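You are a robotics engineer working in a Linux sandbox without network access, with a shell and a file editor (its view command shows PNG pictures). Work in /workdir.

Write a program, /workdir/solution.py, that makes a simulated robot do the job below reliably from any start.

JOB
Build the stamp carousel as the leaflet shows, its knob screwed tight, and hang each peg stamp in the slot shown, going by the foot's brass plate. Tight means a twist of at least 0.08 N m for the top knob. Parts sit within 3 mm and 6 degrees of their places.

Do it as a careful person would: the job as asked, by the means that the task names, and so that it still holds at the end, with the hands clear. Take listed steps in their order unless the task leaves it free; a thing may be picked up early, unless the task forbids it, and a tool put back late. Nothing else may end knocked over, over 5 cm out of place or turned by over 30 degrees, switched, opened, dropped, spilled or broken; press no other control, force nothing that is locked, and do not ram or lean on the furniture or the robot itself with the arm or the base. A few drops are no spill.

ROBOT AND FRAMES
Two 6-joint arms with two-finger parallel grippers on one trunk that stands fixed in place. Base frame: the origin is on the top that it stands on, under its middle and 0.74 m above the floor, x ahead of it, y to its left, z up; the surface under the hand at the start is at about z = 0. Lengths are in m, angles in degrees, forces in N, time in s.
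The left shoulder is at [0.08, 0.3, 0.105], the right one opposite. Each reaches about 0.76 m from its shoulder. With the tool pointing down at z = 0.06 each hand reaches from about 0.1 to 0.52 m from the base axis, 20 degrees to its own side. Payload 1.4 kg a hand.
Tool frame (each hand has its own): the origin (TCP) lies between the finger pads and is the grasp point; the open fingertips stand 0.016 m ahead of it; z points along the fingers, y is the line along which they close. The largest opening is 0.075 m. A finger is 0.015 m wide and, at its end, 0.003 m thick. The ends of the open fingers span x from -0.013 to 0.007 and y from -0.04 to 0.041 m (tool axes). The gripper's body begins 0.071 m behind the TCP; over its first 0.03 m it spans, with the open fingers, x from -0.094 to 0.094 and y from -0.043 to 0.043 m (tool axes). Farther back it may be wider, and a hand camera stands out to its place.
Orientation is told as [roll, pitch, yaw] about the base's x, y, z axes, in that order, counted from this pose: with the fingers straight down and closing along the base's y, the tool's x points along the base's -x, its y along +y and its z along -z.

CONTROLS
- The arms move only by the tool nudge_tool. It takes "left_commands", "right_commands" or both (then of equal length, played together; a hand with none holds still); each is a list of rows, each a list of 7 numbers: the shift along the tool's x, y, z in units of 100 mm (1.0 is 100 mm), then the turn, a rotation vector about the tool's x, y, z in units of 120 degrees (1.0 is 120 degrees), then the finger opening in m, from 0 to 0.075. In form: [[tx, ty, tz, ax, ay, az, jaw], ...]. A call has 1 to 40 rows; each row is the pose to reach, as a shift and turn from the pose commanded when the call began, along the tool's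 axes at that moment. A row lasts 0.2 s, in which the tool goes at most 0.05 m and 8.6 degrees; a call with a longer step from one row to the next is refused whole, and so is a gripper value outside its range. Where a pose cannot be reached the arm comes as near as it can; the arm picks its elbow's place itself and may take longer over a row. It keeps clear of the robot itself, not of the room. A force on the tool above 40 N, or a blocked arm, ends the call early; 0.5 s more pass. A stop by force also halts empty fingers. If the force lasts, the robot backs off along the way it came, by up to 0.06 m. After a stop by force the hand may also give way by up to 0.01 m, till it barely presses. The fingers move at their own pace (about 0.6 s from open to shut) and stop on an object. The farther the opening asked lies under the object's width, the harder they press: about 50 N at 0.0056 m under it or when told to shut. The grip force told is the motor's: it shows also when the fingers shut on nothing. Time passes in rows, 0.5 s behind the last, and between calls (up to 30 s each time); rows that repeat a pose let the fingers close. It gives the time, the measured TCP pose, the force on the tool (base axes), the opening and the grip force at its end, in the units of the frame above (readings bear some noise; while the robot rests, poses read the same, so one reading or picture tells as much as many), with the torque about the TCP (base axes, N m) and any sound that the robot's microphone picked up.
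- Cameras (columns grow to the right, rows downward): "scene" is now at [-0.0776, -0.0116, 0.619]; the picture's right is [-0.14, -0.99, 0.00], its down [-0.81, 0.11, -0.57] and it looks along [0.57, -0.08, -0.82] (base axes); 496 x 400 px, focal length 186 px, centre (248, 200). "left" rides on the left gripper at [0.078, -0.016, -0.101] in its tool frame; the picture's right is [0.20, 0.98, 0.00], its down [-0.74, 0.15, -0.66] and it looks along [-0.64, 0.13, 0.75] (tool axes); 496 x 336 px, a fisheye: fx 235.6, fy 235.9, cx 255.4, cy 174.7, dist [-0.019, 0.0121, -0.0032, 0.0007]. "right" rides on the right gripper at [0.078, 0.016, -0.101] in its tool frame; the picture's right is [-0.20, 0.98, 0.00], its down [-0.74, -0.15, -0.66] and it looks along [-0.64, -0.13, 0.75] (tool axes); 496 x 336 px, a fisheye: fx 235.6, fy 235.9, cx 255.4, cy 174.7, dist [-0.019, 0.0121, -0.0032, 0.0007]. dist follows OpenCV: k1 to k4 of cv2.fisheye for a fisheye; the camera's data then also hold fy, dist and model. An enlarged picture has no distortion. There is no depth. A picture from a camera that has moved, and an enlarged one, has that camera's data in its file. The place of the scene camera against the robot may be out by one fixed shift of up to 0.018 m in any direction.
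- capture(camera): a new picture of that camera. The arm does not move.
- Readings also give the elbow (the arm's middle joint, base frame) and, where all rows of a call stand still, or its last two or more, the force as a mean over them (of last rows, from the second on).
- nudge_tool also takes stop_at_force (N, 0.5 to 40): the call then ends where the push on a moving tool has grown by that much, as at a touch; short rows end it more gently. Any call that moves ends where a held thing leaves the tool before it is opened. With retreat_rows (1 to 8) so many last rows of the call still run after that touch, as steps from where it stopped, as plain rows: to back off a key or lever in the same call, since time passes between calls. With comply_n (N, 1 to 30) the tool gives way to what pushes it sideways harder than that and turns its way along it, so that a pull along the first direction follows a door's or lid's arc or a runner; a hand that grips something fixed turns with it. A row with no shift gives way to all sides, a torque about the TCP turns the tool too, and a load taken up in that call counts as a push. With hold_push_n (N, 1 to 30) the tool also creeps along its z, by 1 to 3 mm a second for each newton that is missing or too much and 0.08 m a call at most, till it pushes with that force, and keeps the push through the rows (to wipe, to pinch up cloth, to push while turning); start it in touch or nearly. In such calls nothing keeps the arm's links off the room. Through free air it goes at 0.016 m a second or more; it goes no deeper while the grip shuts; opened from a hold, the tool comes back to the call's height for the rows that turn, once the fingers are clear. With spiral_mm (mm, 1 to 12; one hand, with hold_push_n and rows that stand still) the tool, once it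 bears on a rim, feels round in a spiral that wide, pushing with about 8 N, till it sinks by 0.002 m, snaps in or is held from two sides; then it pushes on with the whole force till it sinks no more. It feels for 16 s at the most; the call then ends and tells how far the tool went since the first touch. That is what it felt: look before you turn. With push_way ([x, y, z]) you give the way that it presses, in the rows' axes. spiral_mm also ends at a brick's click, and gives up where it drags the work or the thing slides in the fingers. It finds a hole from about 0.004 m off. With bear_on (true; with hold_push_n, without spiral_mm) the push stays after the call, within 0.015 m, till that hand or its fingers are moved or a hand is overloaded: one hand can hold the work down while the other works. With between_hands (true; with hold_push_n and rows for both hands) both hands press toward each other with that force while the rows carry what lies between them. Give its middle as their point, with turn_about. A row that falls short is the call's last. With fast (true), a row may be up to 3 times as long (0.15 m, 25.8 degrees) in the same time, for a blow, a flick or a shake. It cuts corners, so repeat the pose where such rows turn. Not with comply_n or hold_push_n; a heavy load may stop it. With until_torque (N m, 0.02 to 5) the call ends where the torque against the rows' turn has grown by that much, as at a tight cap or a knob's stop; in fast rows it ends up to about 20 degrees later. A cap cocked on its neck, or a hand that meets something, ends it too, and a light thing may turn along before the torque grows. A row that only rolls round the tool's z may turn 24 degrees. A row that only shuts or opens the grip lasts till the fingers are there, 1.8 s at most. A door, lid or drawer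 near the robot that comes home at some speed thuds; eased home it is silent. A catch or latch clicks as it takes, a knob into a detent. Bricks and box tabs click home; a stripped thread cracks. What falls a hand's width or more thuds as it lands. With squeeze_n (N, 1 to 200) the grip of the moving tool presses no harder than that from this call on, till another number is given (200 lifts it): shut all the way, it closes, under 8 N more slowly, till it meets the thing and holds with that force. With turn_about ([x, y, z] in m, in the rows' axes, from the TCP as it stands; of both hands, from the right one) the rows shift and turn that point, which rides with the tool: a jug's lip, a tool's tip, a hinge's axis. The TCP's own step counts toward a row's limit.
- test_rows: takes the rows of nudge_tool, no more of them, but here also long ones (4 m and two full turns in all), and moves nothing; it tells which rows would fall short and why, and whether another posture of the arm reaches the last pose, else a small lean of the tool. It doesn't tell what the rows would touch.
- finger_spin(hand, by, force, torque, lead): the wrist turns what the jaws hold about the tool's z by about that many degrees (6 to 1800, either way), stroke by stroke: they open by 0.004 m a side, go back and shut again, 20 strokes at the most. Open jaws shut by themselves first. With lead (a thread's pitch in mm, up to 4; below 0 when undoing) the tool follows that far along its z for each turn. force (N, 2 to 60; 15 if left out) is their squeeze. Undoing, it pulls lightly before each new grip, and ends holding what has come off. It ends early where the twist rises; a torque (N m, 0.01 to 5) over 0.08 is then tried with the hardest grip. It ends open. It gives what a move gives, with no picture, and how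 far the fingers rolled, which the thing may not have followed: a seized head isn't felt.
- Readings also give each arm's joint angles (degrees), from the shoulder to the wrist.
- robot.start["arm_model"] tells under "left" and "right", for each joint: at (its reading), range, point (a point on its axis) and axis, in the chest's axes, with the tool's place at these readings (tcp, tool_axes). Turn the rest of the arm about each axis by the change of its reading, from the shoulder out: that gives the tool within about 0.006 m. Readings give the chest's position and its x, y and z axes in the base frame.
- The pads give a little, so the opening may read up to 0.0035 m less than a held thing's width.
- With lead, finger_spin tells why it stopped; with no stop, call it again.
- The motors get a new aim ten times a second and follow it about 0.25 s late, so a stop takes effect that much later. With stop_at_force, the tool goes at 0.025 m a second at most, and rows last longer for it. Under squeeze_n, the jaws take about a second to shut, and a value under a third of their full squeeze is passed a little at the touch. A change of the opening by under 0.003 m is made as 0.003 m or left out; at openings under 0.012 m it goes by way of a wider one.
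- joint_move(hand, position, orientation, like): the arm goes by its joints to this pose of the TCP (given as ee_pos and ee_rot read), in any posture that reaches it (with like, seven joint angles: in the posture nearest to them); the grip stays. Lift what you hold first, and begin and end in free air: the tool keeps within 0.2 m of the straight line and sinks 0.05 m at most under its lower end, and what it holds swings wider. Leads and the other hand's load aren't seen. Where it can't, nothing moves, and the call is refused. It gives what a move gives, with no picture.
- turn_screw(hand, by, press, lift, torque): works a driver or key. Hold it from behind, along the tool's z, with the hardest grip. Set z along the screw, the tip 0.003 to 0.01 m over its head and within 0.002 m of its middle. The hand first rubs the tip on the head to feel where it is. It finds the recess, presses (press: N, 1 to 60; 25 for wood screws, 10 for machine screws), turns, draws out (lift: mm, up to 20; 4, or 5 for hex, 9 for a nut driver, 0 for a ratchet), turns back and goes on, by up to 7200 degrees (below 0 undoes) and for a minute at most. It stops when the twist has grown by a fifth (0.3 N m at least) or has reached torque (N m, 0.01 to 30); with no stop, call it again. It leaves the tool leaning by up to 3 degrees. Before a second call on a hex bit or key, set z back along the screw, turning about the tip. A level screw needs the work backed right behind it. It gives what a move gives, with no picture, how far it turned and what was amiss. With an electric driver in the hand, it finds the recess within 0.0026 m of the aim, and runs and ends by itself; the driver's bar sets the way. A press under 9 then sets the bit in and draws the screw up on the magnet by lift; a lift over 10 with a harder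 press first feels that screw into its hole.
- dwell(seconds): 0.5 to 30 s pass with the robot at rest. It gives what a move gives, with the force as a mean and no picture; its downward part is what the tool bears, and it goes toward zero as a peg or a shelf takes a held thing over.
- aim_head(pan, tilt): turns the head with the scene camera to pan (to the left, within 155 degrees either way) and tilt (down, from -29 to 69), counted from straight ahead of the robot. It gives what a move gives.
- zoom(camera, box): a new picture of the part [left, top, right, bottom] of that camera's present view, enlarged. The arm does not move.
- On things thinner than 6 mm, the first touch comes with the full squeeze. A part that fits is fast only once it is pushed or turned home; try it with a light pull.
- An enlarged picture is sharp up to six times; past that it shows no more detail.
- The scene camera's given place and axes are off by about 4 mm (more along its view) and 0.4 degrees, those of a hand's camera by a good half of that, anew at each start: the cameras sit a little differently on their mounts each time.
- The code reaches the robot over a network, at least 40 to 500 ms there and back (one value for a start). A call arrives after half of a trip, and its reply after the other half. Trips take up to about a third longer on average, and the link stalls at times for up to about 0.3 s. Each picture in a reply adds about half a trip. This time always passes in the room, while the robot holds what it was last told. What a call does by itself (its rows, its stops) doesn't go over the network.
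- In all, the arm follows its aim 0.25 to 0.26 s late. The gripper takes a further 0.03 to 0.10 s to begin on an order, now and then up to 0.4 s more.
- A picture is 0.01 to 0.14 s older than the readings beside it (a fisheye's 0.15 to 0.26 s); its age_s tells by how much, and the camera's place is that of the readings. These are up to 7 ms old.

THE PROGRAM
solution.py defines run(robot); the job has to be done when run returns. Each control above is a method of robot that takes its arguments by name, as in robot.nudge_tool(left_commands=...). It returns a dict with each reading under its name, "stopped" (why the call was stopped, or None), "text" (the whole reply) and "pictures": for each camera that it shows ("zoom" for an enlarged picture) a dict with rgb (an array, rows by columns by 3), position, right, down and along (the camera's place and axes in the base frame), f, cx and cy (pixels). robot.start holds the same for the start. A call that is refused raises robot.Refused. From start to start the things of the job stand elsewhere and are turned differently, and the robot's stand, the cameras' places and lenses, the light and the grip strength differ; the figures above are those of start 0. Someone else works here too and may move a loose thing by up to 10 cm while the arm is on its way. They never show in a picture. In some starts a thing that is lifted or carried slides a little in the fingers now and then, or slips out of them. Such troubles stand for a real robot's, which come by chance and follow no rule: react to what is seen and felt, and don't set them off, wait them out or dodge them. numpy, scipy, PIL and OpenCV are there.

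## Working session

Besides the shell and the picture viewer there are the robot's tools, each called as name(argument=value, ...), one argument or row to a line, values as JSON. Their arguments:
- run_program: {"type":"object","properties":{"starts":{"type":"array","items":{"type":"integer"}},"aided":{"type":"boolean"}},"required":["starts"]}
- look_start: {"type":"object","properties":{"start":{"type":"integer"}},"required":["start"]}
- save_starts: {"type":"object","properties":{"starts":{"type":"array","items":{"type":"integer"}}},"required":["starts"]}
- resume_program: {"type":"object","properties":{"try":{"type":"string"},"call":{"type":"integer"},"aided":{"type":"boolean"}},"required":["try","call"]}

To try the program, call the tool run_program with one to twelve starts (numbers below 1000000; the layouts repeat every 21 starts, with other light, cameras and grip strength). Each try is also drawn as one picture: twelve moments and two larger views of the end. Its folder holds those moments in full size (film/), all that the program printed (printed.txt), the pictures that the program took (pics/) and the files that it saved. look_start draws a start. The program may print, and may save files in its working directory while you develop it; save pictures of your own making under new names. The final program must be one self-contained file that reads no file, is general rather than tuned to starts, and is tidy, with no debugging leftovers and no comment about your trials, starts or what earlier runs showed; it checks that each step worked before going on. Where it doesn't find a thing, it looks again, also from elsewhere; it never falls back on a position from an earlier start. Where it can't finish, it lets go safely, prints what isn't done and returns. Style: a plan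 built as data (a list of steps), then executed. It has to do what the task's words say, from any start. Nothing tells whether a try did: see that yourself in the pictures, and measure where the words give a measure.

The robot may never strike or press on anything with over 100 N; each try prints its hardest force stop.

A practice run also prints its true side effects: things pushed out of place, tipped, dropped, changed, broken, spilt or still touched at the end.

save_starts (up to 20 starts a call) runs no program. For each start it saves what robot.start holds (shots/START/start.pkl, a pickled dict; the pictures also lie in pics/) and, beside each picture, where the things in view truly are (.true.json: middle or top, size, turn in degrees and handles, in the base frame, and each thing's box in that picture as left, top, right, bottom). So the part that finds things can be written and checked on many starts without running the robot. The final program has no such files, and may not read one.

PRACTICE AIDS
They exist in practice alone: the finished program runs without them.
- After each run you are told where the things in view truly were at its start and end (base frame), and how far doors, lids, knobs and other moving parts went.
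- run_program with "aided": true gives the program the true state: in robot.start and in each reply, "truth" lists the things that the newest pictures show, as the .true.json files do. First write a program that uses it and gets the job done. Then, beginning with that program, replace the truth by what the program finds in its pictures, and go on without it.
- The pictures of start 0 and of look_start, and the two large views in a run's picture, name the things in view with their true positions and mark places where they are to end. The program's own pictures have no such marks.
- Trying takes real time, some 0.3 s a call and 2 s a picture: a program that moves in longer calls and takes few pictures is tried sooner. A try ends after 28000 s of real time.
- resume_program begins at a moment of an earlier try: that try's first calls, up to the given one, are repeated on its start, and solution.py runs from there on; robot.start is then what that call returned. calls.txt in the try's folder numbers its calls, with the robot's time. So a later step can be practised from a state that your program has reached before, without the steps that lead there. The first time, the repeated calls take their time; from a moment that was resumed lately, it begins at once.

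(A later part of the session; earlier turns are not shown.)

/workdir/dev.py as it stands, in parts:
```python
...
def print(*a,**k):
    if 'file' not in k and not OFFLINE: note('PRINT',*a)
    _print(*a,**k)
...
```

```bash
cd /workdir; cat src/l_look.py src/h_find.py
```

```text
# ---------------------------------------------------------------- looking

# Places from which the left hand's camera overlooks the table: x, y, z, yaw, tilt. The right hand's are mirrored.
LOOKOUTS = ((0.24, 0.22, 0.19, -45, 18), (0.39, 0.18, 0.19, -80, 29), (0.36, 0.09, 0.21, 10, 26),
            (0.23, 0.02, 0.19, -10, 22), (0.21, 0.12, 0.18, -85, 18))


class Looker(Mover):
    """Keeps track of where the parts are. `steady` holds those that were looked for anew and found where they had been."""

    def __init__(self, world):
        super().__init__(world)
        self.steady = set()

    def seek(self, sighting):
        """Looks in a picture for the parts whose place is not known, and closer where a hand's wide view leaves a doubt."""
        world, missing = self.world, self.world.unknown()
        leads = Finder(world, sighting, WORK_AREA).find(missing, 0.7) if missing else {}
        for part, point in leads.items() if sighting.camera != 'scene' else ():
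            self.seek_near(sighting.camera, part, point, 0.68)
        refound = [part for part in missing if part.known and part.last_place is not None]
        self.steady -= set(missing)
        self.steady |= {part for part in refound if norm(world.pose(part).p - part.last_place) < 4 * MM}

    def seek_near(self, camera, part, point, least):
        """Looks for one part in an enlarged picture of one place."""
        sighting = self.world.zoom(camera, point, 0.13)
        Finder(self.world, sighting, point[:2, None] + vec(-0.045, 0.045)).find([part], least)

    def review(self, sighting):
        """Learns from a picture and seeks the loose parts that have left their places. Returns those."""
        world = self.world
        seen = world.measure(sighting)
        built = [seen.get(part.name) for part in world.parts.values() if part.mounted or part is world.foot]
        seen['foot'] = any(built) or False not in built
        gone = [part for part in world.parts.values() if part.loose and seen.get(part.name) is False and part not in self.steady]
        for part in gone:
            world.lose(part)
        if gone:
            self.seek(sighting)
        return [part for part in gone if part not in self.steady]

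    def look(self, arm):
        """A look round before the hand goes in among the parts."""
        moved = self.review(self.world.capture(arm.name))
        if moved:
            raise Trouble(' and '.join(part.name for part in moved) + ' not found in its place')

    def hover(self, arm, tool, opening):
        """Brings one open hand to a pose, with the other out of the way unless it holds something out, and looks round."""
        if not self.load(self.other(arm)):
            self.park(self.other(arm))
        self.travel(arm, tool, opening)
        self.look(arm)

    def peer(self, arm, part, point, width=0.085):
        """A close look at a point. Tells whether the part is where it is thought to be: True, False, or None for unclear."""
        return self.world.measure(self.world.zoom(arm.name, point, width)).get(part.name)

    def lookouts(self):
        """Arms and poses from which their cameras overlook the table, and then the places under the large wheel's rim."""
        world = self.world
        for arm, (x, y, z, yaw, tilt) in product(self.arms, LOOKOUTS):
            pose = Pose([x, y * arm.side, z], tool_axes(yaw * arm.side * DEG, tilt * DEG))
            if Space(world).gaps(pose, hand_balls(arm, OPEN)).min() > 15 * MM and joint_margin(arm.joints_for(pose)) > DEG:
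                yield arm, pose
        if world.parts['lwheel'].mounted and world.foot.known:
            under_rim = (world.pose(world.foot).p + 0.075 * level(angle) + 0.013 * UP for angle in SPINS[2::4])
            yield from filter(None, map(self.viewpoint, under_rim))

    def look_from(self, arm, pose):
        self.park(self.other(arm))
        self.travel(arm, pose, OPEN)
        return self.world.capture(arm.name)

    def get_ready(self):
        """Finds the parts, and learns where the cameras and hands truly are."""
        world = self.world
        world.call('aim_head', pan=0, tilt=55)
        self.park_both()
        world.capture('scene')
        self.seek(world.panorama())
        for part in world.parts.values():
            if part.known:
                world.lay(part, world.pose(part), 2.5, 1.5)
        world.belief.reset('scene', SCENE_DOUBT, world.belief.x[world.belief.at['scene']])
        for arm, pose in self.lookouts():
            sighting = self.look_from(arm, pose)
            world.measure(sighting, ['rim 1', 'rim -1'])
            world.measure(sighting)
            self.seek(sighting)
        self.survey()
        if not world.foot.known:
            raise Trouble('the foot is not found')
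        world.fence = fence_around([world.pose(part).p[:2] for part in world.parts.values() if part.known])

    def survey(self):
        """Looks over the table from the head, and from the hands as long as a part is missing."""
        self.park_both()
        sighting = self.world.panorama()
        self.review(sighting)
        self.seek(sighting)
        if not any(part.keyed for part in self.world.unknown()):
            self.world.clutter = Finder(self.world, sighting, WORK_AREA).clutter()
        for arm, pose in self.lookouts() if self.world.unknown() else ():
            if not self.load(arm):
                sighting = self.look_from(arm, pose)
                self.world.measure(sighting)
                self.seek(sighting)
                if not self.world.unknown():
                    break
        self.park_both()

    def viewpoint(self, point, without=()):
        """An arm and a pose from which its camera has a close and free sight of a point near the table, or None."""
        space, options = Space(self.world, without), []
        for arm, yaw, back, tilt in product(self.arms, SPINS[::2], (0, 0.04, 0.08), (22, 44)):
            tool = Pose(point + 0.075 * UP - back * level(yaw), tool_axes(yaw, tilt * DEG))
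            cost = unease(arm, [(space, tool, hand_balls(arm, OPEN))]) + 6 * space.screening(tool(arm.mount.p), point)
            options.append((cost + back / 0.02 + tilt / 10, arm, tool))
        cost, *view = min(options, key=lambda option: option[0])
        return view if cost < np.inf else None

    def examine(self, part):
        """Looks closely at a part on the table where its pose is open to doubt."""
        world, middle = self.world, self.world.pose(part)(part.middle * UP)
        view = self.viewpoint(middle, [part])
        if not view:
            raise Trouble(f'{part.name} is out of reach')
        arm, tool = view
        self.hover(arm, tool, OPEN)
        if part.name == 'lwheel':
            return self.square_hole(arm, part)
        middle = world.pose(part)(part.middle * UP)
        world.lose(part)
        self.seek_near(arm.name, part, middle, 0.62)
        if not part.known:
            raise Trouble(f'{part.name} is not under the hand')
        self.steady.add(part)

    def square_hole(self, arm, wheel):
        """Looks which way the wheel's square hole is turned; eight slots leave that open by 45 degrees."""
        world, top = self.world, DIM[wheel.name]['h'] * MM
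        sighting = world.zoom(arm.name, world.pose(wheel)(top * UP), 0.05)
        world.measure(sighting)
        camera = world.camera(arm.name, sighting.view, world.belief.x)[0]
        ring = np.array([circle(radius * MM, top, 64) for radius in (4.7, 5.0, 5.3)])
        light = sample(sighting.image, sighting.view.project((camera.inverse() @ world.pose(wheel))(ring))).mean((0, 2))
        if light @ np.cos(4 * np.arange(64) * 2 * np.pi / 64) < 0:
            wheel.rest = wheel.rest @ Pose(R=rot_z(np.pi / 4))
# ---------------------------------------------------------------- finding parts

WORK_AREA, CLUTTER_HEIGHT = ((0.07, 0.55), (-0.41, 0.41)), 0.105


def probes(part):
    """Points within the part's main pieces, by material, the most telling material first."""
    groups = {}
    for piece in part.shape:
        if piece.kind != 'mark' and piece.material not in ('steel', 'rubber') and piece.radius > 0.012:
            reach = np.abs(piece.points[:, :2]).max()
            rings = ((0.35, 0), (0.6, 0), (0.92, 0)) if reach > 0.03 else ((0.8, -0.7), (0.8, 0.7))
            groups[piece.material] = np.vstack([circle(out * reach, piece.centre[2] + up * piece.half_height, 10)
                                                for out, up in rings])
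    if part.kind.endswith('stamp'):
        size = DIM[part.kind]
        groups['wood'] = np.vstack([groups['wood'], np.linspace(size['z2'] + 3, size['z3'] - 3, 10)[:, None] * MM * UP])
    return sorted(groups.items(), key=lambda item: (item[0] in ('white', 'grey'), item[0] == ('hub' if part.keyed else 'wood')))


def on_its_side(part):
    """The pose in which a part lies on the table over the origin, pointing along x."""
    points = np.vstack([piece.points for piece in part.shape]) - part.middle * UP
    R = max((rot_y(angle) for angle in np.arange(88, 100) * DEG), key=lambda R: (points @ R[2]).min())
    return Pose(-(points @ R[2]).min() * UP, R) @ Pose(-part.middle * UP)


def on_its_head(part):
    return Pose(2 * part.middle * UP, rot_x(np.pi))


def toppled(part):
    """The poses in which a part can come to rest over the origin after a fall."""
    sides = [Pose(R=rot_z(angle)) @ on_its_side(part) for angle in np.arange(0, 360, 20) * DEG]
    return sides + [on_its_head(part)] * (part.name == 'knob')


class Finder:
    """Looks in one picture for parts whose place is not known."""

    def __init__(self, world, sighting, area):
        self.world, self.sighting, self.maps = world, sighting, {}
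        self.area = table_grid(area, 3 * MM).reshape(-1, 3)
        self.search_on(None)

    def search_on(self, support):
        """Turns the search to the table (None) or to a part's disc, and notes which pixels are explained by what is known."""
        world, view = self.world, self.sighting.view
        self.camera, self.grid = world.camera(self.sighting.camera, view, world.belief.x)[0], self.area
        if support:
            (middle, radius, half), place = cylinders_of(support)[0], world.pose(support).p
            self.grid = self.area[np.linalg.norm((self.area - place)[:, :2], axis=1) < radius] + (place[2] + middle + half) * UP
        bodies = {name: body[:2] for name, body in world.bodies(self.sighting.camera, world.belief.x).items()}
        self.taken = np.zeros((view.height, view.width), np.uint8)
        for outline in sorted(outlines(view, self.camera, bodies), key=lambda o: self.camera(o.pose(o.piece.centre))[2]):
            if outline.piece.kind != 'mark':
                self.taken[outline.mask(view, 1) > 0] = not support or outline.piece is not support.shape[0]

    def suits(self, material, points):
        """How well the colours at each set of points suit the material, leaving out those that are hidden."""
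        if material not in self.maps:
            white = 'white' if self.world.parts['grey'].known else 'lit'
            faces = dict(wood=['wood', 'rubber'], white=[white]).get(material, [material])
            self.maps[material] = np.max([likeness(self.sighting.image, face) for face in faces], 0).astype(np.float32)
        X = self.camera.inverse()(points)
        uv = self.sighting.view.project(X)
        clear = (sample(self.taken, uv) == 0) & self.sighting.view.shows(uv) & (X[..., 2] > 0)
        return (sample(self.maps[material], uv) * clear).sum(-1) / np.maximum(clear.sum(-1), 0.5 * clear.shape[-1])

    def candidates(self, part, rests, count):
        """The poses at which the picture's colours suit the part best."""
        groups, found = probes(part), []
        for rest in rests:
            places, score = self.grid, 1.0
            for material, points in groups:
                score = score * self.suits(material, places[:, None] + rest(points))
                places, score = places[score > 0.08], score[score > 0.08]
            material, points = groups[0]
            middle = rest(points).mean(0)
            around = circle(np.linalg.norm(rest(points) - middle, axis=1).max() + 0.02, 0, 12)
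            score = score * (1 - self.suits(material, places[:, None] + middle + around))
            found += [(score[i], rest.shifted(places[i])) for i in np.argsort(-score)[:300]]
        best, middle = [], groups[0][1].mean(0)
        for score, pose in sorted(found, key=lambda item: -item[0]):
            apart = (norm(pose(middle) - other(middle)) > 0.02 or pose.axis @ other.axis < 0.8 for other in best)
            if len(best) < count and all(apart):
                best.append(pose)
        return best

    def turned_right(self, part, pose):
        """The foot with its plate, or a wheel with its slots, where the picture has them."""
        angles = np.arange(0, 360, 2) * DEG
        if part.name == 'foot':
            material, sign = 'brass', 1
            points = np.array([[x, y, DIM['foot']['h']] for x in (33, 43) for y in (-15, -8, 0, 8, 15)]) * MM
        else:
            slots, first, radius = SLOTS[part.name]
            material, sign = 'wood', -1
            points = np.array([(radius + more) * level(first + k * 2 * np.pi / slots) + 2 * MM * UP
                               for k in range(slots) for more in (0, 0.005, 0.01)])
        shifts = [vec(x, y, 0) * MM for x in (-4, -2, 0, 2, 4) for y in (-4, -2, 0, 2, 4)]
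        turned_points = np.array([points @ rot_z(a).T for a in angles])
        score = sign * self.suits(material, pose.p + np.array(shifts)[:, None, None] + turned_points)
        return Pose(pose.p, rot_z(angles[cv2.blur(score.max(0)[None].astype(np.float32), (3, 1)).argmax()]))

    def tried(self, part, pose, expected=False):
        """How well the part suits the picture near this pose, and its best pose. Where it is `expected`, any edges will do."""
        world = self.world
        world.lay(part, pose, 3, 4 if part.keyed else 10)
        tally, pose = world.fit_alone(self.sighting, part)
        world.forget(part)
        colour = min(self.suits(material, pose(points)) for material, points in probes(part))
        plenty = max(12, 7 * MM * self.sighting.view.f[0] / norm(pose.p - self.camera.p))
        return (tally.share if expected else tally.likeness) * min(1, tally.count / plenty) * min(1, colour / 0.35), pose

    def best(self, part, rests):
        poses = self.candidates(part, rests, 2 if part.keyed else 5 if len(rests) == 1 else 10)
        results = [self.tried(part, self.turned_right(part, pose) if part.keyed else pose) for pose in poses]
        return max(results, key=lambda result: result[0], default=(0, None))

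    def clutter(self):
        """The faces (normal, offset) of a block round each large wooden thing that is no part of the job."""
        places = table_grid(((0.07, 0.62), (-0.52, 0.52)), 2 * MM)
        wood = (self.suits('wood', places[:, :, None]) > 0.3).astype(np.uint8)
        wood = cv2.morphologyEx(cv2.morphologyEx(wood, cv2.MORPH_OPEN, np.ones((3, 3))), cv2.MORPH_CLOSE, np.ones((5, 5)))
        count, labels = cv2.connectedComponents(wood)
        patches = [places[labels == k] for k in range(1, count)]
        return [ConvexHull(np.vstack([patch, patch + CLUTTER_HEIGHT * UP])).equations
                for patch in patches if len(patch) * (2 * MM) ** 2 > 0.01]

    def guesses(self, part):
        """Scores and poses for a part. One that got lost may lie toppled, or on a disc, or at the seat it was bound for."""
        world, fallen = self.world, part.last_place is not None and not part.keyed
        for support in [None] + [disc for disc in world.parts.values() if fallen and disc.keyed and disc.known and not disc.held]:
            self.search_on(support)
            for rests, bias in (([Pose()], 0.02), (toppled(part), 0))[:1 + fallen]:
                score, pose = self.best(part, rests)
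                if not (support and pose and Space(world).gaps(pose, skin_points(part)).min() < -3 * MM):
                    yield score + bias - 0.05 * bool(support), pose
        seat = world.bound_for.get(part)
        if seat and seat.parent.known:
            self.taken[:] = 0
            for pose in (world.pose(seat.parent) @ place for place in seat.landings(part)):
                yield self.tried(part, self.turned_right(part, pose) if part.keyed else pose, expected=True)

    def find(self, parts, least):
        """Places those parts in the world whose score is high enough. Returns the doubtful places of those that got lost."""
        leads = {}
        for part in sorted(parts, key=lambda part: part.name not in LARGE):
            score, pose = max(self.guesses(part), key=lambda guess: guess[0])
            if score > least:
                self.world.lay(part, pose, 100, 20)
                self.world.measure(self.sighting, [part.name], aligned=True)
            elif score > 0.45 and part.last_place is not None:
                leads[part] = pose(part.middle * UP)
        return leads
```

```bash
cd /workdir/runs/039_start73/pics; python3 ../../../mont.py ../../../o.png 3 1 061_right.png 062_zoom.png 069_right.png 073_left.png 075_zoom.png 088_zoom.png 089_zoom.png 091_zoom.png 092_zoom.png
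```

```text
(no output)
```

View /workdir/o.png

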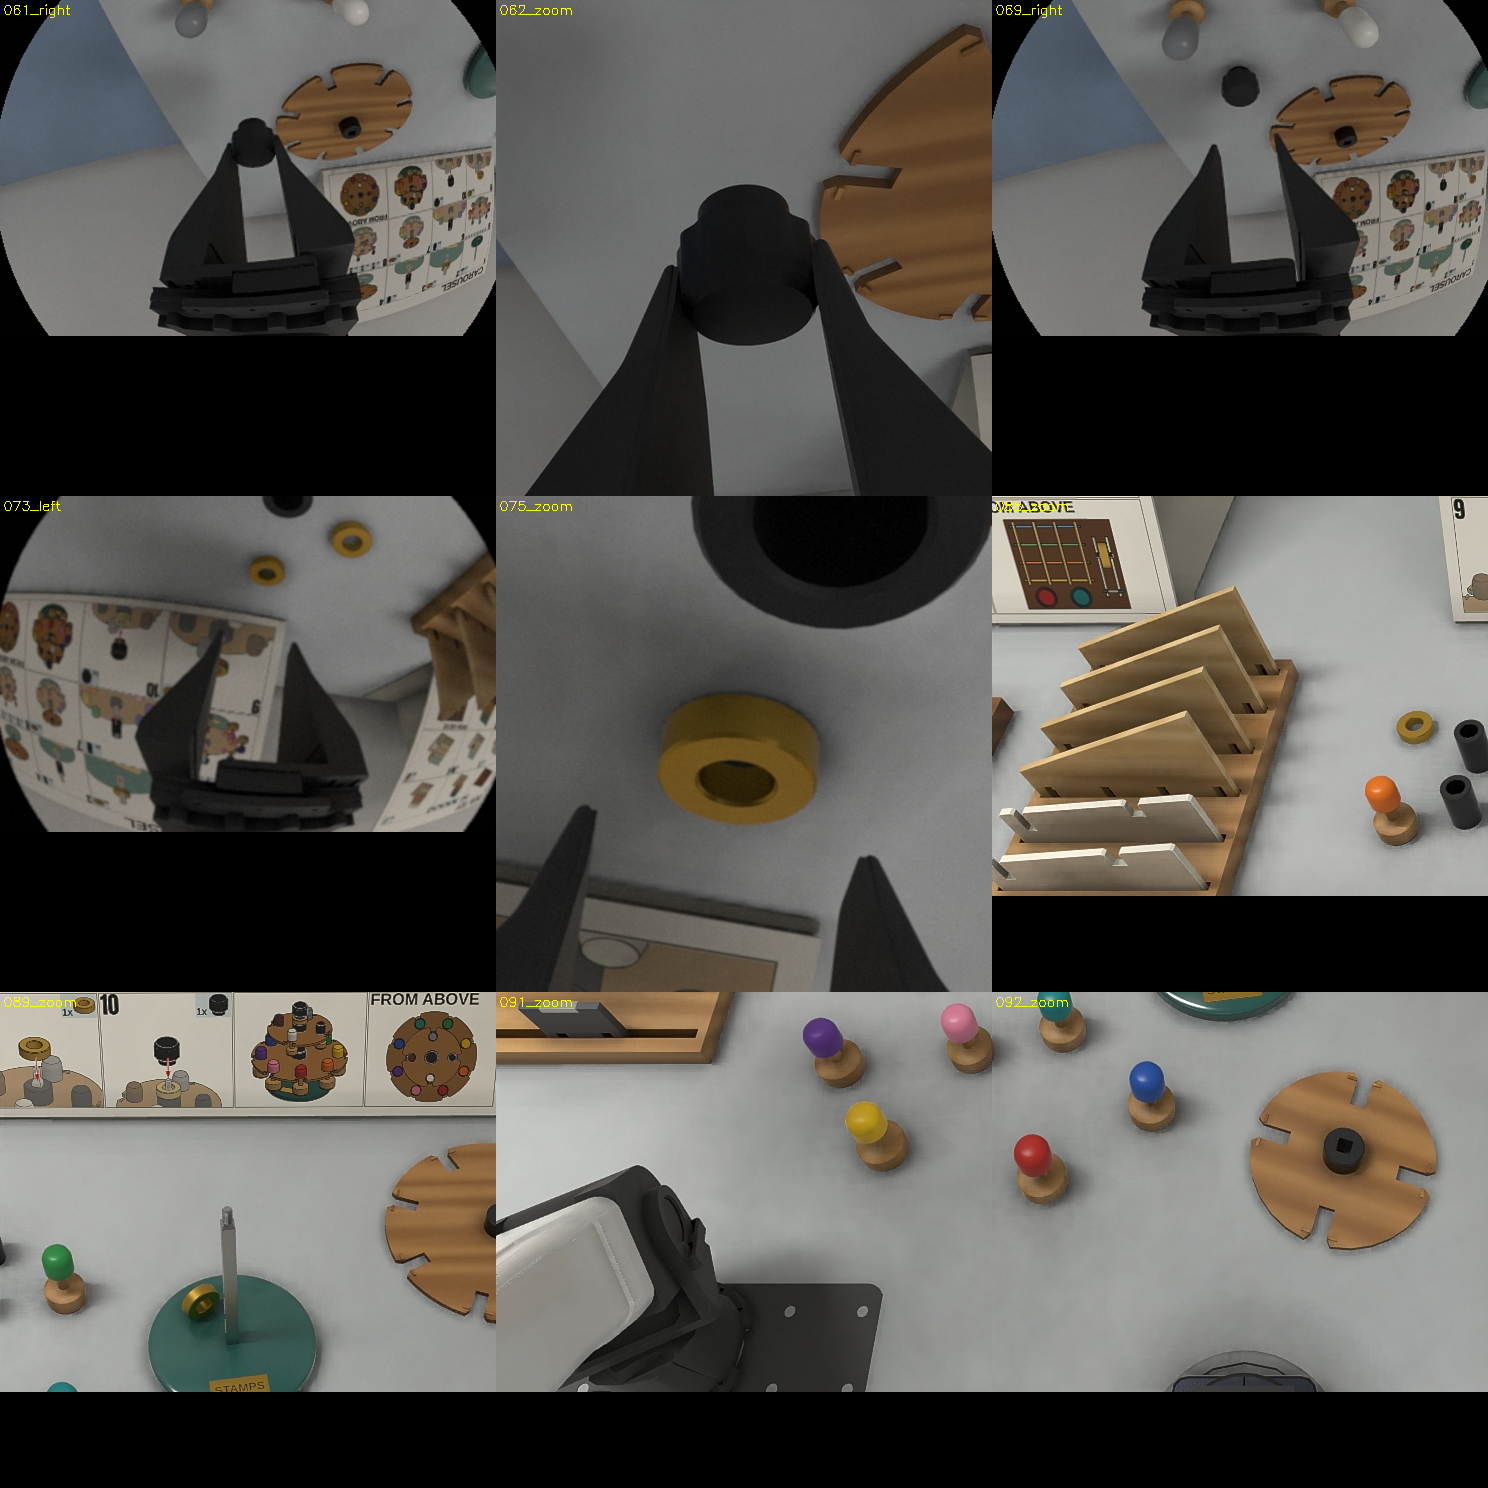

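```bash
cd /workdir/runs/039_start73/pics; F=$(ls *.png | sort -n | awk -F_ '$1>=96 && $1<=135' | head -16); echo $F; python3 ../../../mont.py ../../../o.png 4 0.75 $F
```

```text
096_left.png 097_zoom.png 100_left.png 101_zoom.png 104_left.png 105_zoom.png 108_left.png 111_left.png 112_zoom.png 116_right.png 117_zoom.png 120_right.png 121_zoom.png 124_right.png 126_right.png 127_zoom.png
```

View /workdir/o.png

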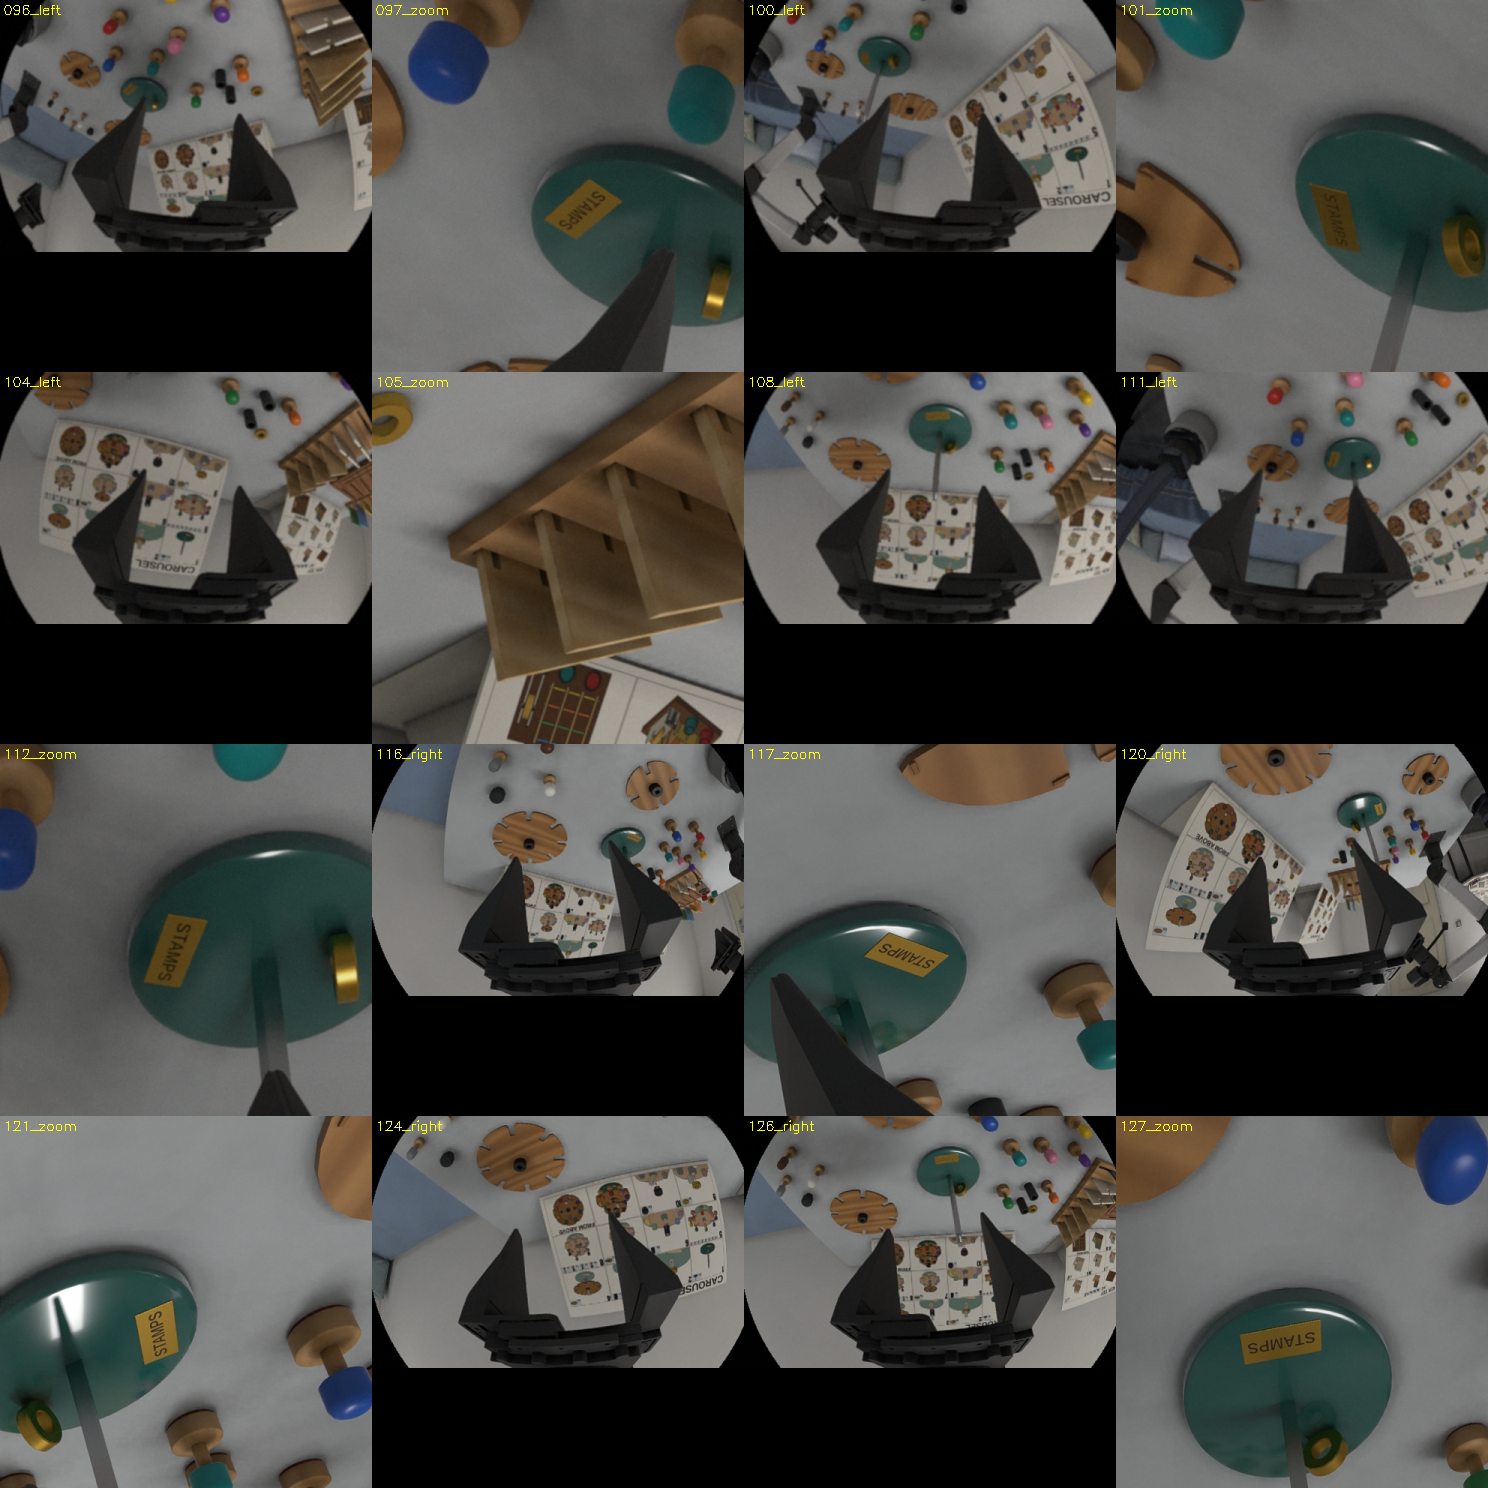

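View /workdir/runs/039_start77/film.png

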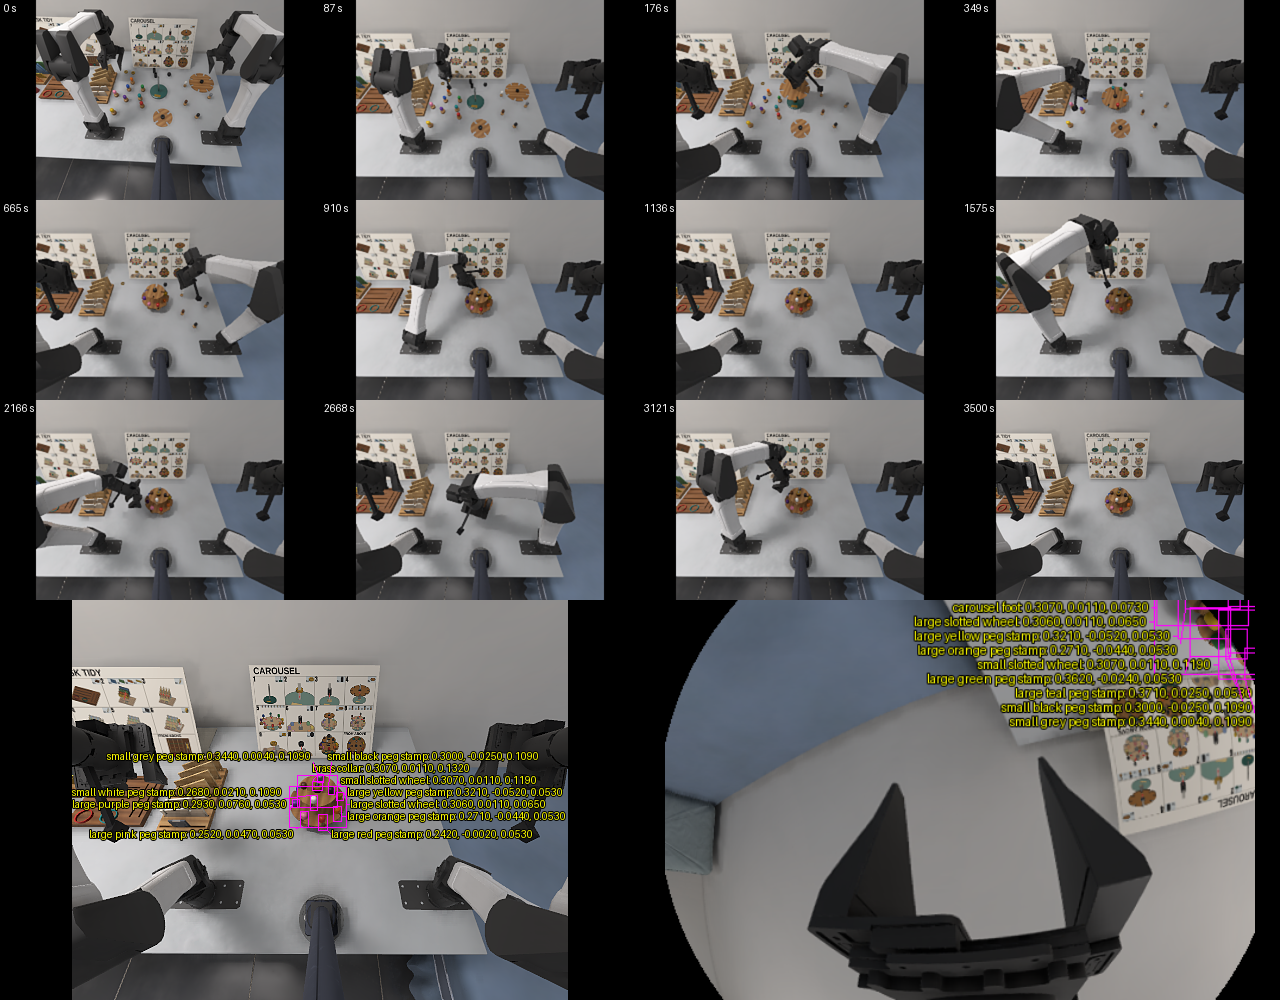

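```bash
cd /workdir; cat > t89.py <<'EOF'
import sys,glob,os,json
# picture index -> call number for runs without dev logs
run=sys.argv[1]; lo,hi=int(sys.argv[2]),int(sys.argv[3])
calls=[l.split() for l in open(f'runs/{run}/calls.txt') if l[0].isdigit()]
files=sorted((f for f in glob.glob(f'runs/{run}/pics/*.png') if not os.path.basename(f).startswith('000_')),key=lambda f:int(os.path.basename(f).split('_')[0]))
pic=[c for c in calls if c[3] in('capture','zoom')]
extra=len(files)-len(pic); print(len(files),len(pic))
print(' '.join(f'{c[0]}@{c[1]}:{os.path.basename(f)[:-4]}' for c,f in zip(pic,files[extra:]) if lo<=float(c[1])<=hi))
EOF
python3 t89.py 039_start77 850 1330; sed -n 200,350p src/m_work.py
```

```text
537 537
480@855.5:531_right 482@864.8:534_right 483@865.3:535_zoom 486@875.7:538_left 492@894.8:544_zoom 493@895.2:545_zoom 494@895.6:546_zoom 495@896.0:547_zoom 496@896.3:548_zoom 497@896.7:549_zoom 499@903.8:551_left 501@906.5:553_zoom 506@917.4:559_zoom 508@923.9:561_right 510@926.4:563_zoom 518@945.4:571_right 519@946.1:572_zoom 520@947.3:573_right 521@947.9:574_zoom 523@950.0:576_zoom 525@953.4:578_zoom 527@958.2:580_zoom 531@967.5:585_right 533@970.1:587_zoom 536@977.1:590_zoom 537@977.5:591_zoom 538@977.8:592_zoom 539@978.2:593_zoom 540@978.6:594_zoom 541@979.0:595_zoom 543@988.1:597_left 545@996.2:599_left 547@1004.7:601_left 549@1009.6:603_left 551@1019.7:606_left 554@1031.0:609_right 555@1036.3:610_zoom 557@1043.2:612_right 559@1052.3:614_right 561@1057.5:616_right 563@1067.6:618_right 566@1080.5:622_left 568@1090.7:624_left 569@1099.3:625_zoom 571@1108.6:627_left 572@1116.3:628_zoom 574@1125.1:630_left 577@1141.3:634_right 578@1146.7:635_zoom 580@1157.2:637_right 581@1164.0:638_zoom 583@1170.5:640_right 584@1177.5:641_zoom 586@1185.5:643_right 587@1194.1:644_zoom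 589@1201.6:647_right 590@1208.3:648_zoom 593@1221.5:651_right 595@1223.8:653_right 597@1226.5:655_zoom 600@1233.2:658_zoom 601@1233.6:659_zoom 602@1234.0:660_zoom 603@1234.4:661_zoom 604@1234.7:662_zoom 605@1235.1:663_zoom 607@1244.3:665_left 609@1252.0:667_left 611@1260.7:669_left 613@1265.6:672_left 615@1275.6:674_left 618@1287.3:677_right 620@1295.5:679_right 622@1304.8:681_right 624@1310.0:683_right 626@1324.4:685_right
        self.let_go(grip, max(0.02, SPINDLE_TOP + 0.03 - arm.pose.p[2]))

    def confirm_threaded(self, part, seat, arm):
        self.world.measure(self.world.capture(arm.name))
        seen = self.peer(arm, part, self.world.pose(part)(part.middle * UP))
        return seen and bool(self.world.local(part).p[2] < seat.height + 2.8 * MM)

    # -- the slots

    def check_slot(self, part, seat, sure):
        self.world.unsettle(seat.parent, 0.1, 0.1, 0, 0.2, 0.2, 0.3)
        self.check_hold(part, self.world.pose(part)((seat.neck - 0.006) * UP), sure)

    def hang(self, part, seat, grip, turn):
        """Slides a stamp into its slot and lets it down on its head."""
        arm, mouth = grip.arm, seat.rim + 3 * MM

        def goal(out, up=SLOT_LIFT):
            return self.goal(part, seat.parent, seat.at(out, up), turn)

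        self.travel(arm, goal(seat.entry, HOVER))
        self.look(arm)
        self.check_slot(part, seat, sure=True)
        arm.way_back = [goal(seat.entry, HOVER)]
        self.glide(arm, goal(seat.entry, HOVER - 0.006), goal(seat.entry), goal(mouth))
        for _ in range(4):
            arm.way_back = [goal(seat.entry), goal(seat.entry, HOVER)]
            self.check_slot(part, seat, sure=False)
            self.settle(arm, goal(mouth), vec(2, 0.55, 2.5) * MM, seat.axes)
            if self.glide(arm, goal(seat.rim - 8 * MM), pace=0.004) < 3 * MM:
                return self.lodge(part, seat, grip, turn)
            self.glide(arm, goal(mouth))
        raise Trouble(f'{part.name} does not go into its slot')

    def lodge(self, part, seat, grip, turn):
        """Takes a stamp to the end of its slot, turns the wheel square to the foot with it, and leaves it hanging."""
        world, arm, wheel = self.world, grip.arm, seat.parent

        def goal(out, up=4.5 * MM):
            return self.goal(part, wheel, seat.at(out, up), turn)

        arm.way_back = [goal(seat.entry, SLOT_LIFT), goal(seat.entry, HOVER)]
        for beyond in vec(4.5, 8.5, 12.5) * MM:
            self.glide(arm, goal(-beyond), pace=0.004)
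            end = (arm.pose.p - goal(0).p) @ seat.axes[:, 0]
            if end + beyond > 2.3 * MM:
                break
        if end > 6 * MM:
            raise Trouble(f'{part.name} sticks in its slot')
        wheel.rest = Pose(R=rot_z(-np.clip(azimuth(world.local(wheel).R[:, 0]), -4 * DEG, 4 * DEG))) @ wheel.rest
        self.glide(arm, goal(end, 0.3 * MM), pace=0.003)
        self.nudge_foot(0.4)
        world.unsettle(wheel, 0.2, 0.2, 0, 0.8, 0.8, 1.5)
        world.put(part, wheel, seat.home, HUNG, seat.neck)
        self.let_go(grip, HOVER)

    def confirm_hung(self, part, seat, arm):
        """Looks how the stamp hangs, and takes it to the slot's end if it hangs short of that."""
        world = self.world
        sighting = world.zoom(arm.name, world.pose(part)(seat.neck * UP), 0.085)
        seen = world.measure(sighting).get(part.name)
        for out in vec(5, 10, 15) * MM:
            if not seen:
                with world.supposing():
                    world.put(part, seat.parent, seat.at(out, 0), HUNG, seat.neck)
                    tally, pose = world.fit_alone(sighting, part)
                if tally.likeness > 0.7 and tally.found > 15:
                    world.put(part, seat.parent, pose, HUNG, seat.neck)
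                    seen = True
        if not seen or self.off_seat(part, seat) < 2 * MM:
            return seen
        grip, turn = self.grip_at(part, seat)
        self.grasp(part, grip, turn, grip.ajar)
        self.glide(grip.arm, grip.arm.pose.shifted(4 * MM * UP), pace=0.003)
        self.lodge(part, seat, grip, 0.0)
        return None

    # -- the knob

    def twist(self, grip, pose, turn, by, pace=0.012):
        """Turns the gripped knob clockwise. Tells whether the twist rose to its limit."""
        aims = self.aims_along(grip.arm, [grip.arc(pose, turn, turn - by)], pace)
        stopped = self.play(grip.arm, aims, until_torque=TWIST)
        if stopped and 'torque' not in stopped:
            raise Trouble(stopped)
        return bool(stopped)

    def sunk(self, part, depth=2.3 * MM):
        """Whether the held knob has sunk this far over the stud's tip."""
        return part.held and self.world.pose(part).p[2] < SPINDLE_TOP - depth

    def sink_knob(self, part, turn):
        """Turns the knob to and fro under a light push, till a stroke forward leaves it well sunk."""
        world = self.world
        for aside in [0 * UP] + [2 * MM * level(angle) for angle in SPINS[::9]]:
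            grip, axis = self.grip_on(part), world.pose(world.foot).shifted(KNOB_PRESSED * UP + aside)
            if aside.any():
                self.follow(grip.arm, [grip.arc(axis, turn - STROKE, turn)], pace=0.012)
            self.twist(grip, axis, turn, STROKE)
            self.nudge_foot(0.3)
            self.check_hold(part, world.pose(part).p, sure=False)
            if self.sunk(part):
                return
        raise Trouble('the knob does not sink onto the stud')

    def start_knob(self, part, seat, grip, turn):
        """Starts the knob on its thread. One that may have caught is let go in any case: it would lift the carousel."""
        world = self.world
        self.bring_to_spindle(part, turn)
        self.lower_on_spindle(part, turn, SPINDLE_TOP + 4 * MM, KNOB_PRESSED, 7 * MM, 0.002)
        self.check_hold(part, world.pose(part).p, sure=False)
        if not self.sunk(part, 0.8 * MM) or norm((world.pose(part).p - world.pose(world.foot).p)[:2]) > 6 * MM:
            raise Trouble('the knob has missed the stud')
        grip.arm.way_back.insert(0, grip.arm.pose)
        try:
            self.sink_knob(part, turn)
        finally:
            if self.sunk(part):
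                world.put(part, world.foot, Pose(world.pose(part).p[2] * UP), (0.2, 0.2, 1, 0, 0, 0))
                self.let_go(grip, 0.03)

    def tighten(self, part, seat, arm):
        """Screws the knob down stroke by stroke, till it is on its seat and a second, slow stroke meets the twist too."""
        world, stops, snug = self.world, 0, False
        grip, turn = self.grip_at(part, seat)
        if not self.reach_round(part, grip, turn, grip.wide):
            return False
        for count in range(45):
            self.shut_on(part, grip)
            push = 4 * MM if world.local(part).p[2] > SPINDLE_TOP - 4.2 * MM else 1 * MM
            stopped = self.twist(grip, world.pose(part).shifted(-push * UP), turn, *((20 * DEG, 0.003) if snug else (STROKE,)))
            self.nudge_foot(1.5 if stopped else 0.3)
            if stopped and snug:
                self.let_go(grip, 0.03)
                return True
            self.set_jaw(grip.arm, grip.wide)
            self.follow(grip.arm, [grip.arc(world.pose(part), grip.spin_on(world.pose(part)), turn)])
            if not stopped and not snug:
                part.rest = part.rest.shifted(-THREAD_PITCH * STROKE / (2 * np.pi) * UP)
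            if stopped or count % 3 == 2:
                world.unsettle(part, 0, 0, 0.7, 0, 0, 0)
                if self.peer(grip.arm, part, world.pose(part).p) is False:
                    return False
            snug, stops = stopped and self.off_seat(part, seat) < 2.7 * MM, stops + stopped
            if stops > 4:
                break
        raise Trouble('the knob does not come tight on its seat')
```

```bash
cd /workdir/runs/039_start77/pics; python3 ../../../mont.py ../../../o.png 4 0.75 538_left.png 545_zoom.png 551_left.png 553_zoom.png 559_zoom.png 561_right.png 563_zoom.png 571_right.png 572_zoom.png 574_zoom.png 576_zoom.png 578_zoom.png 580_zoom.png 585_right.png 587_zoom.png 591_zoom.png
```

```text
(no output)
```

View /workdir/o.png

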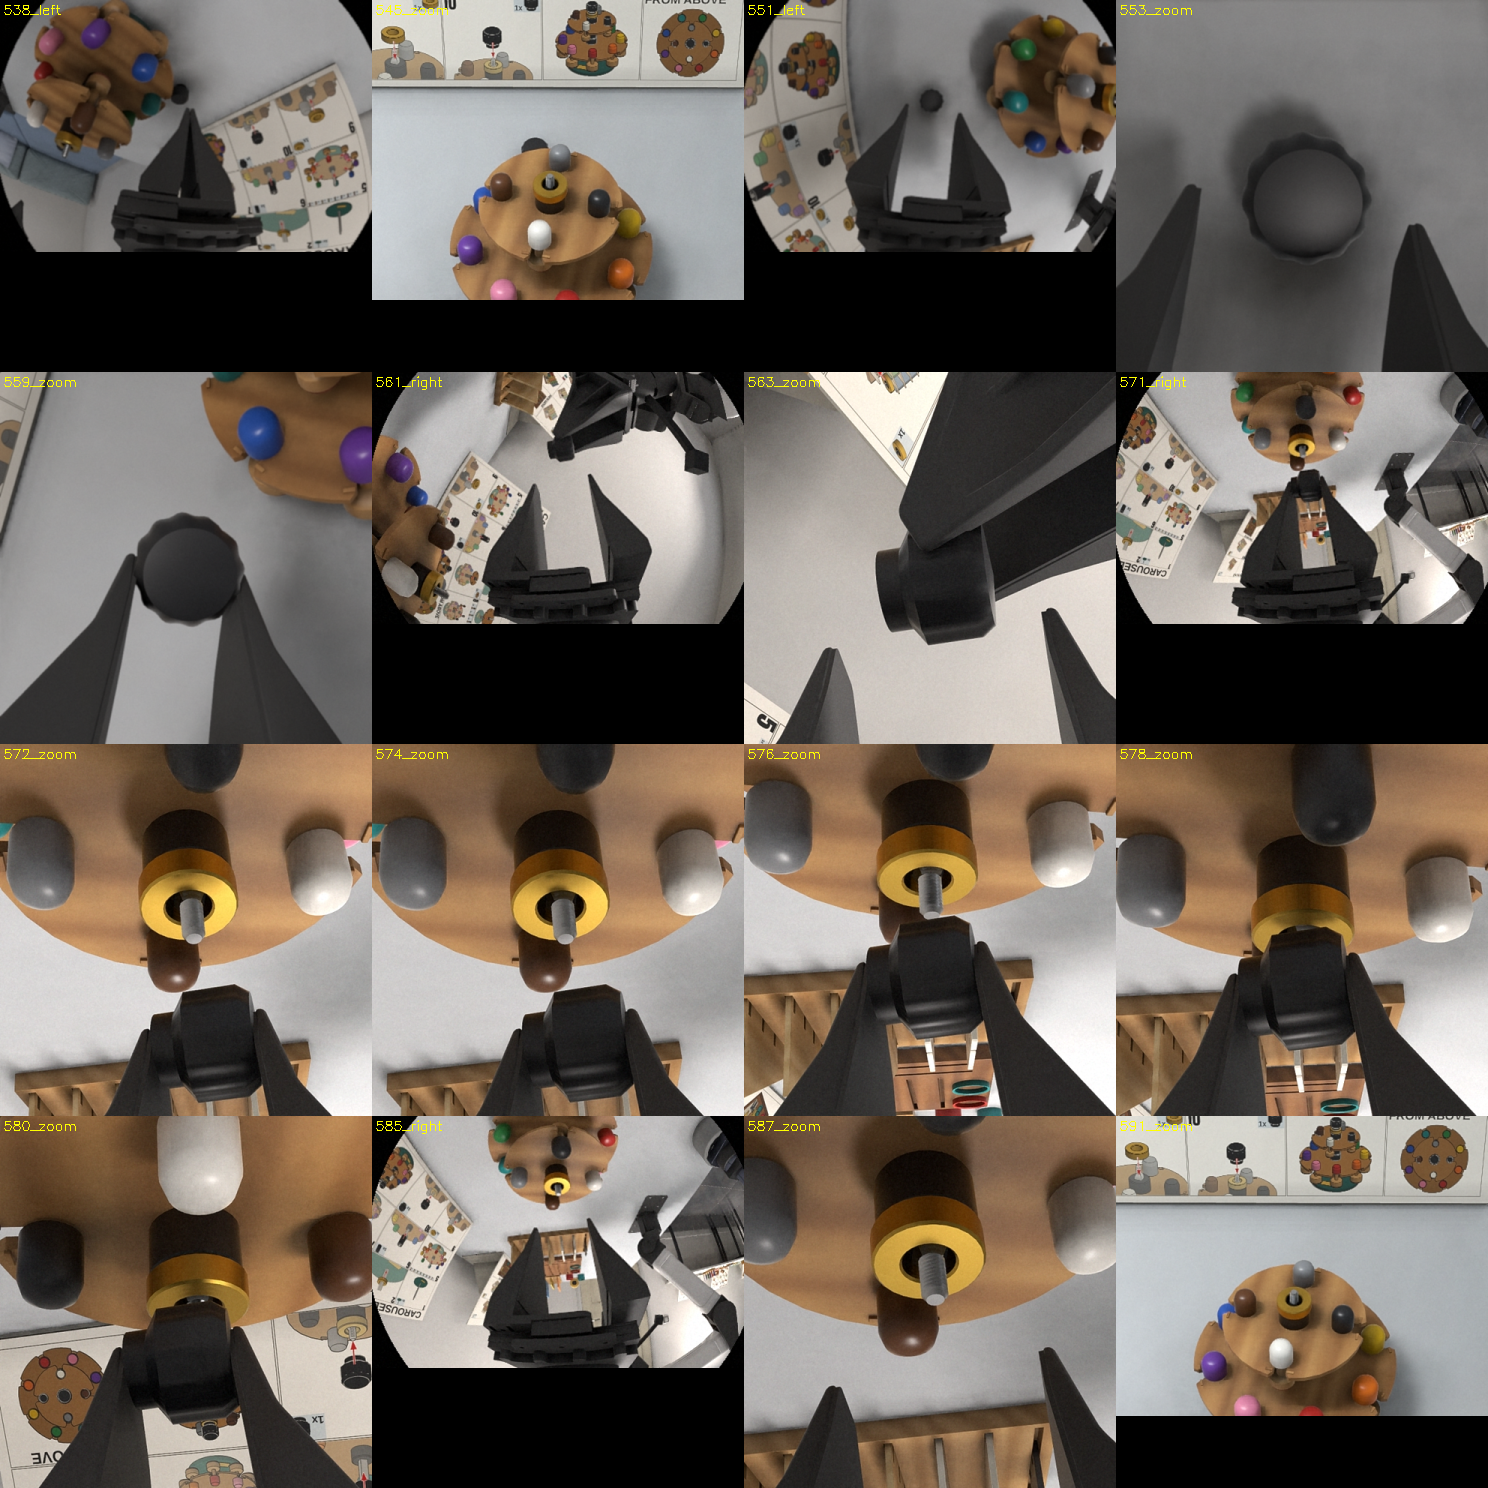

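```bash
cd /workdir; python3 t89.py 039_start77 780 870;  cd runs/039_start77/pics; python3 ../../../mont.py ../../../o2.png 4 0.75 597_left.png 599_left.png 609_right.png 610_zoom.png 612_right.png 618_right.png 624_left.png 625_zoom.png 627_left.png 628_zoom.png 634_right.png 635_zoom.png 637_right.png 638_zoom.png 643_right.png 644_zoom.png; python3 ../../../mont.py ../../../o.png 4 0.75 $(ls *.png | sort -n | awk -F_ '$1>=515 && $1<=536' | tail -8)
```

```text
537 537
440@786.8:490_right 441@787.4:491_zoom 443@790.7:493_zoom 452@804.4:502_zoom 454@809.7:504_zoom 456@814.6:506_left 458@817.3:508_zoom 464@830.1:515_left 465@830.6:516_zoom 467@833.1:518_zoom 472@839.6:523_zoom 476@845.4:527_left 477@845.9:528_zoom 480@855.5:531_right 482@864.8:534_right 483@865.3:535_zoom
```

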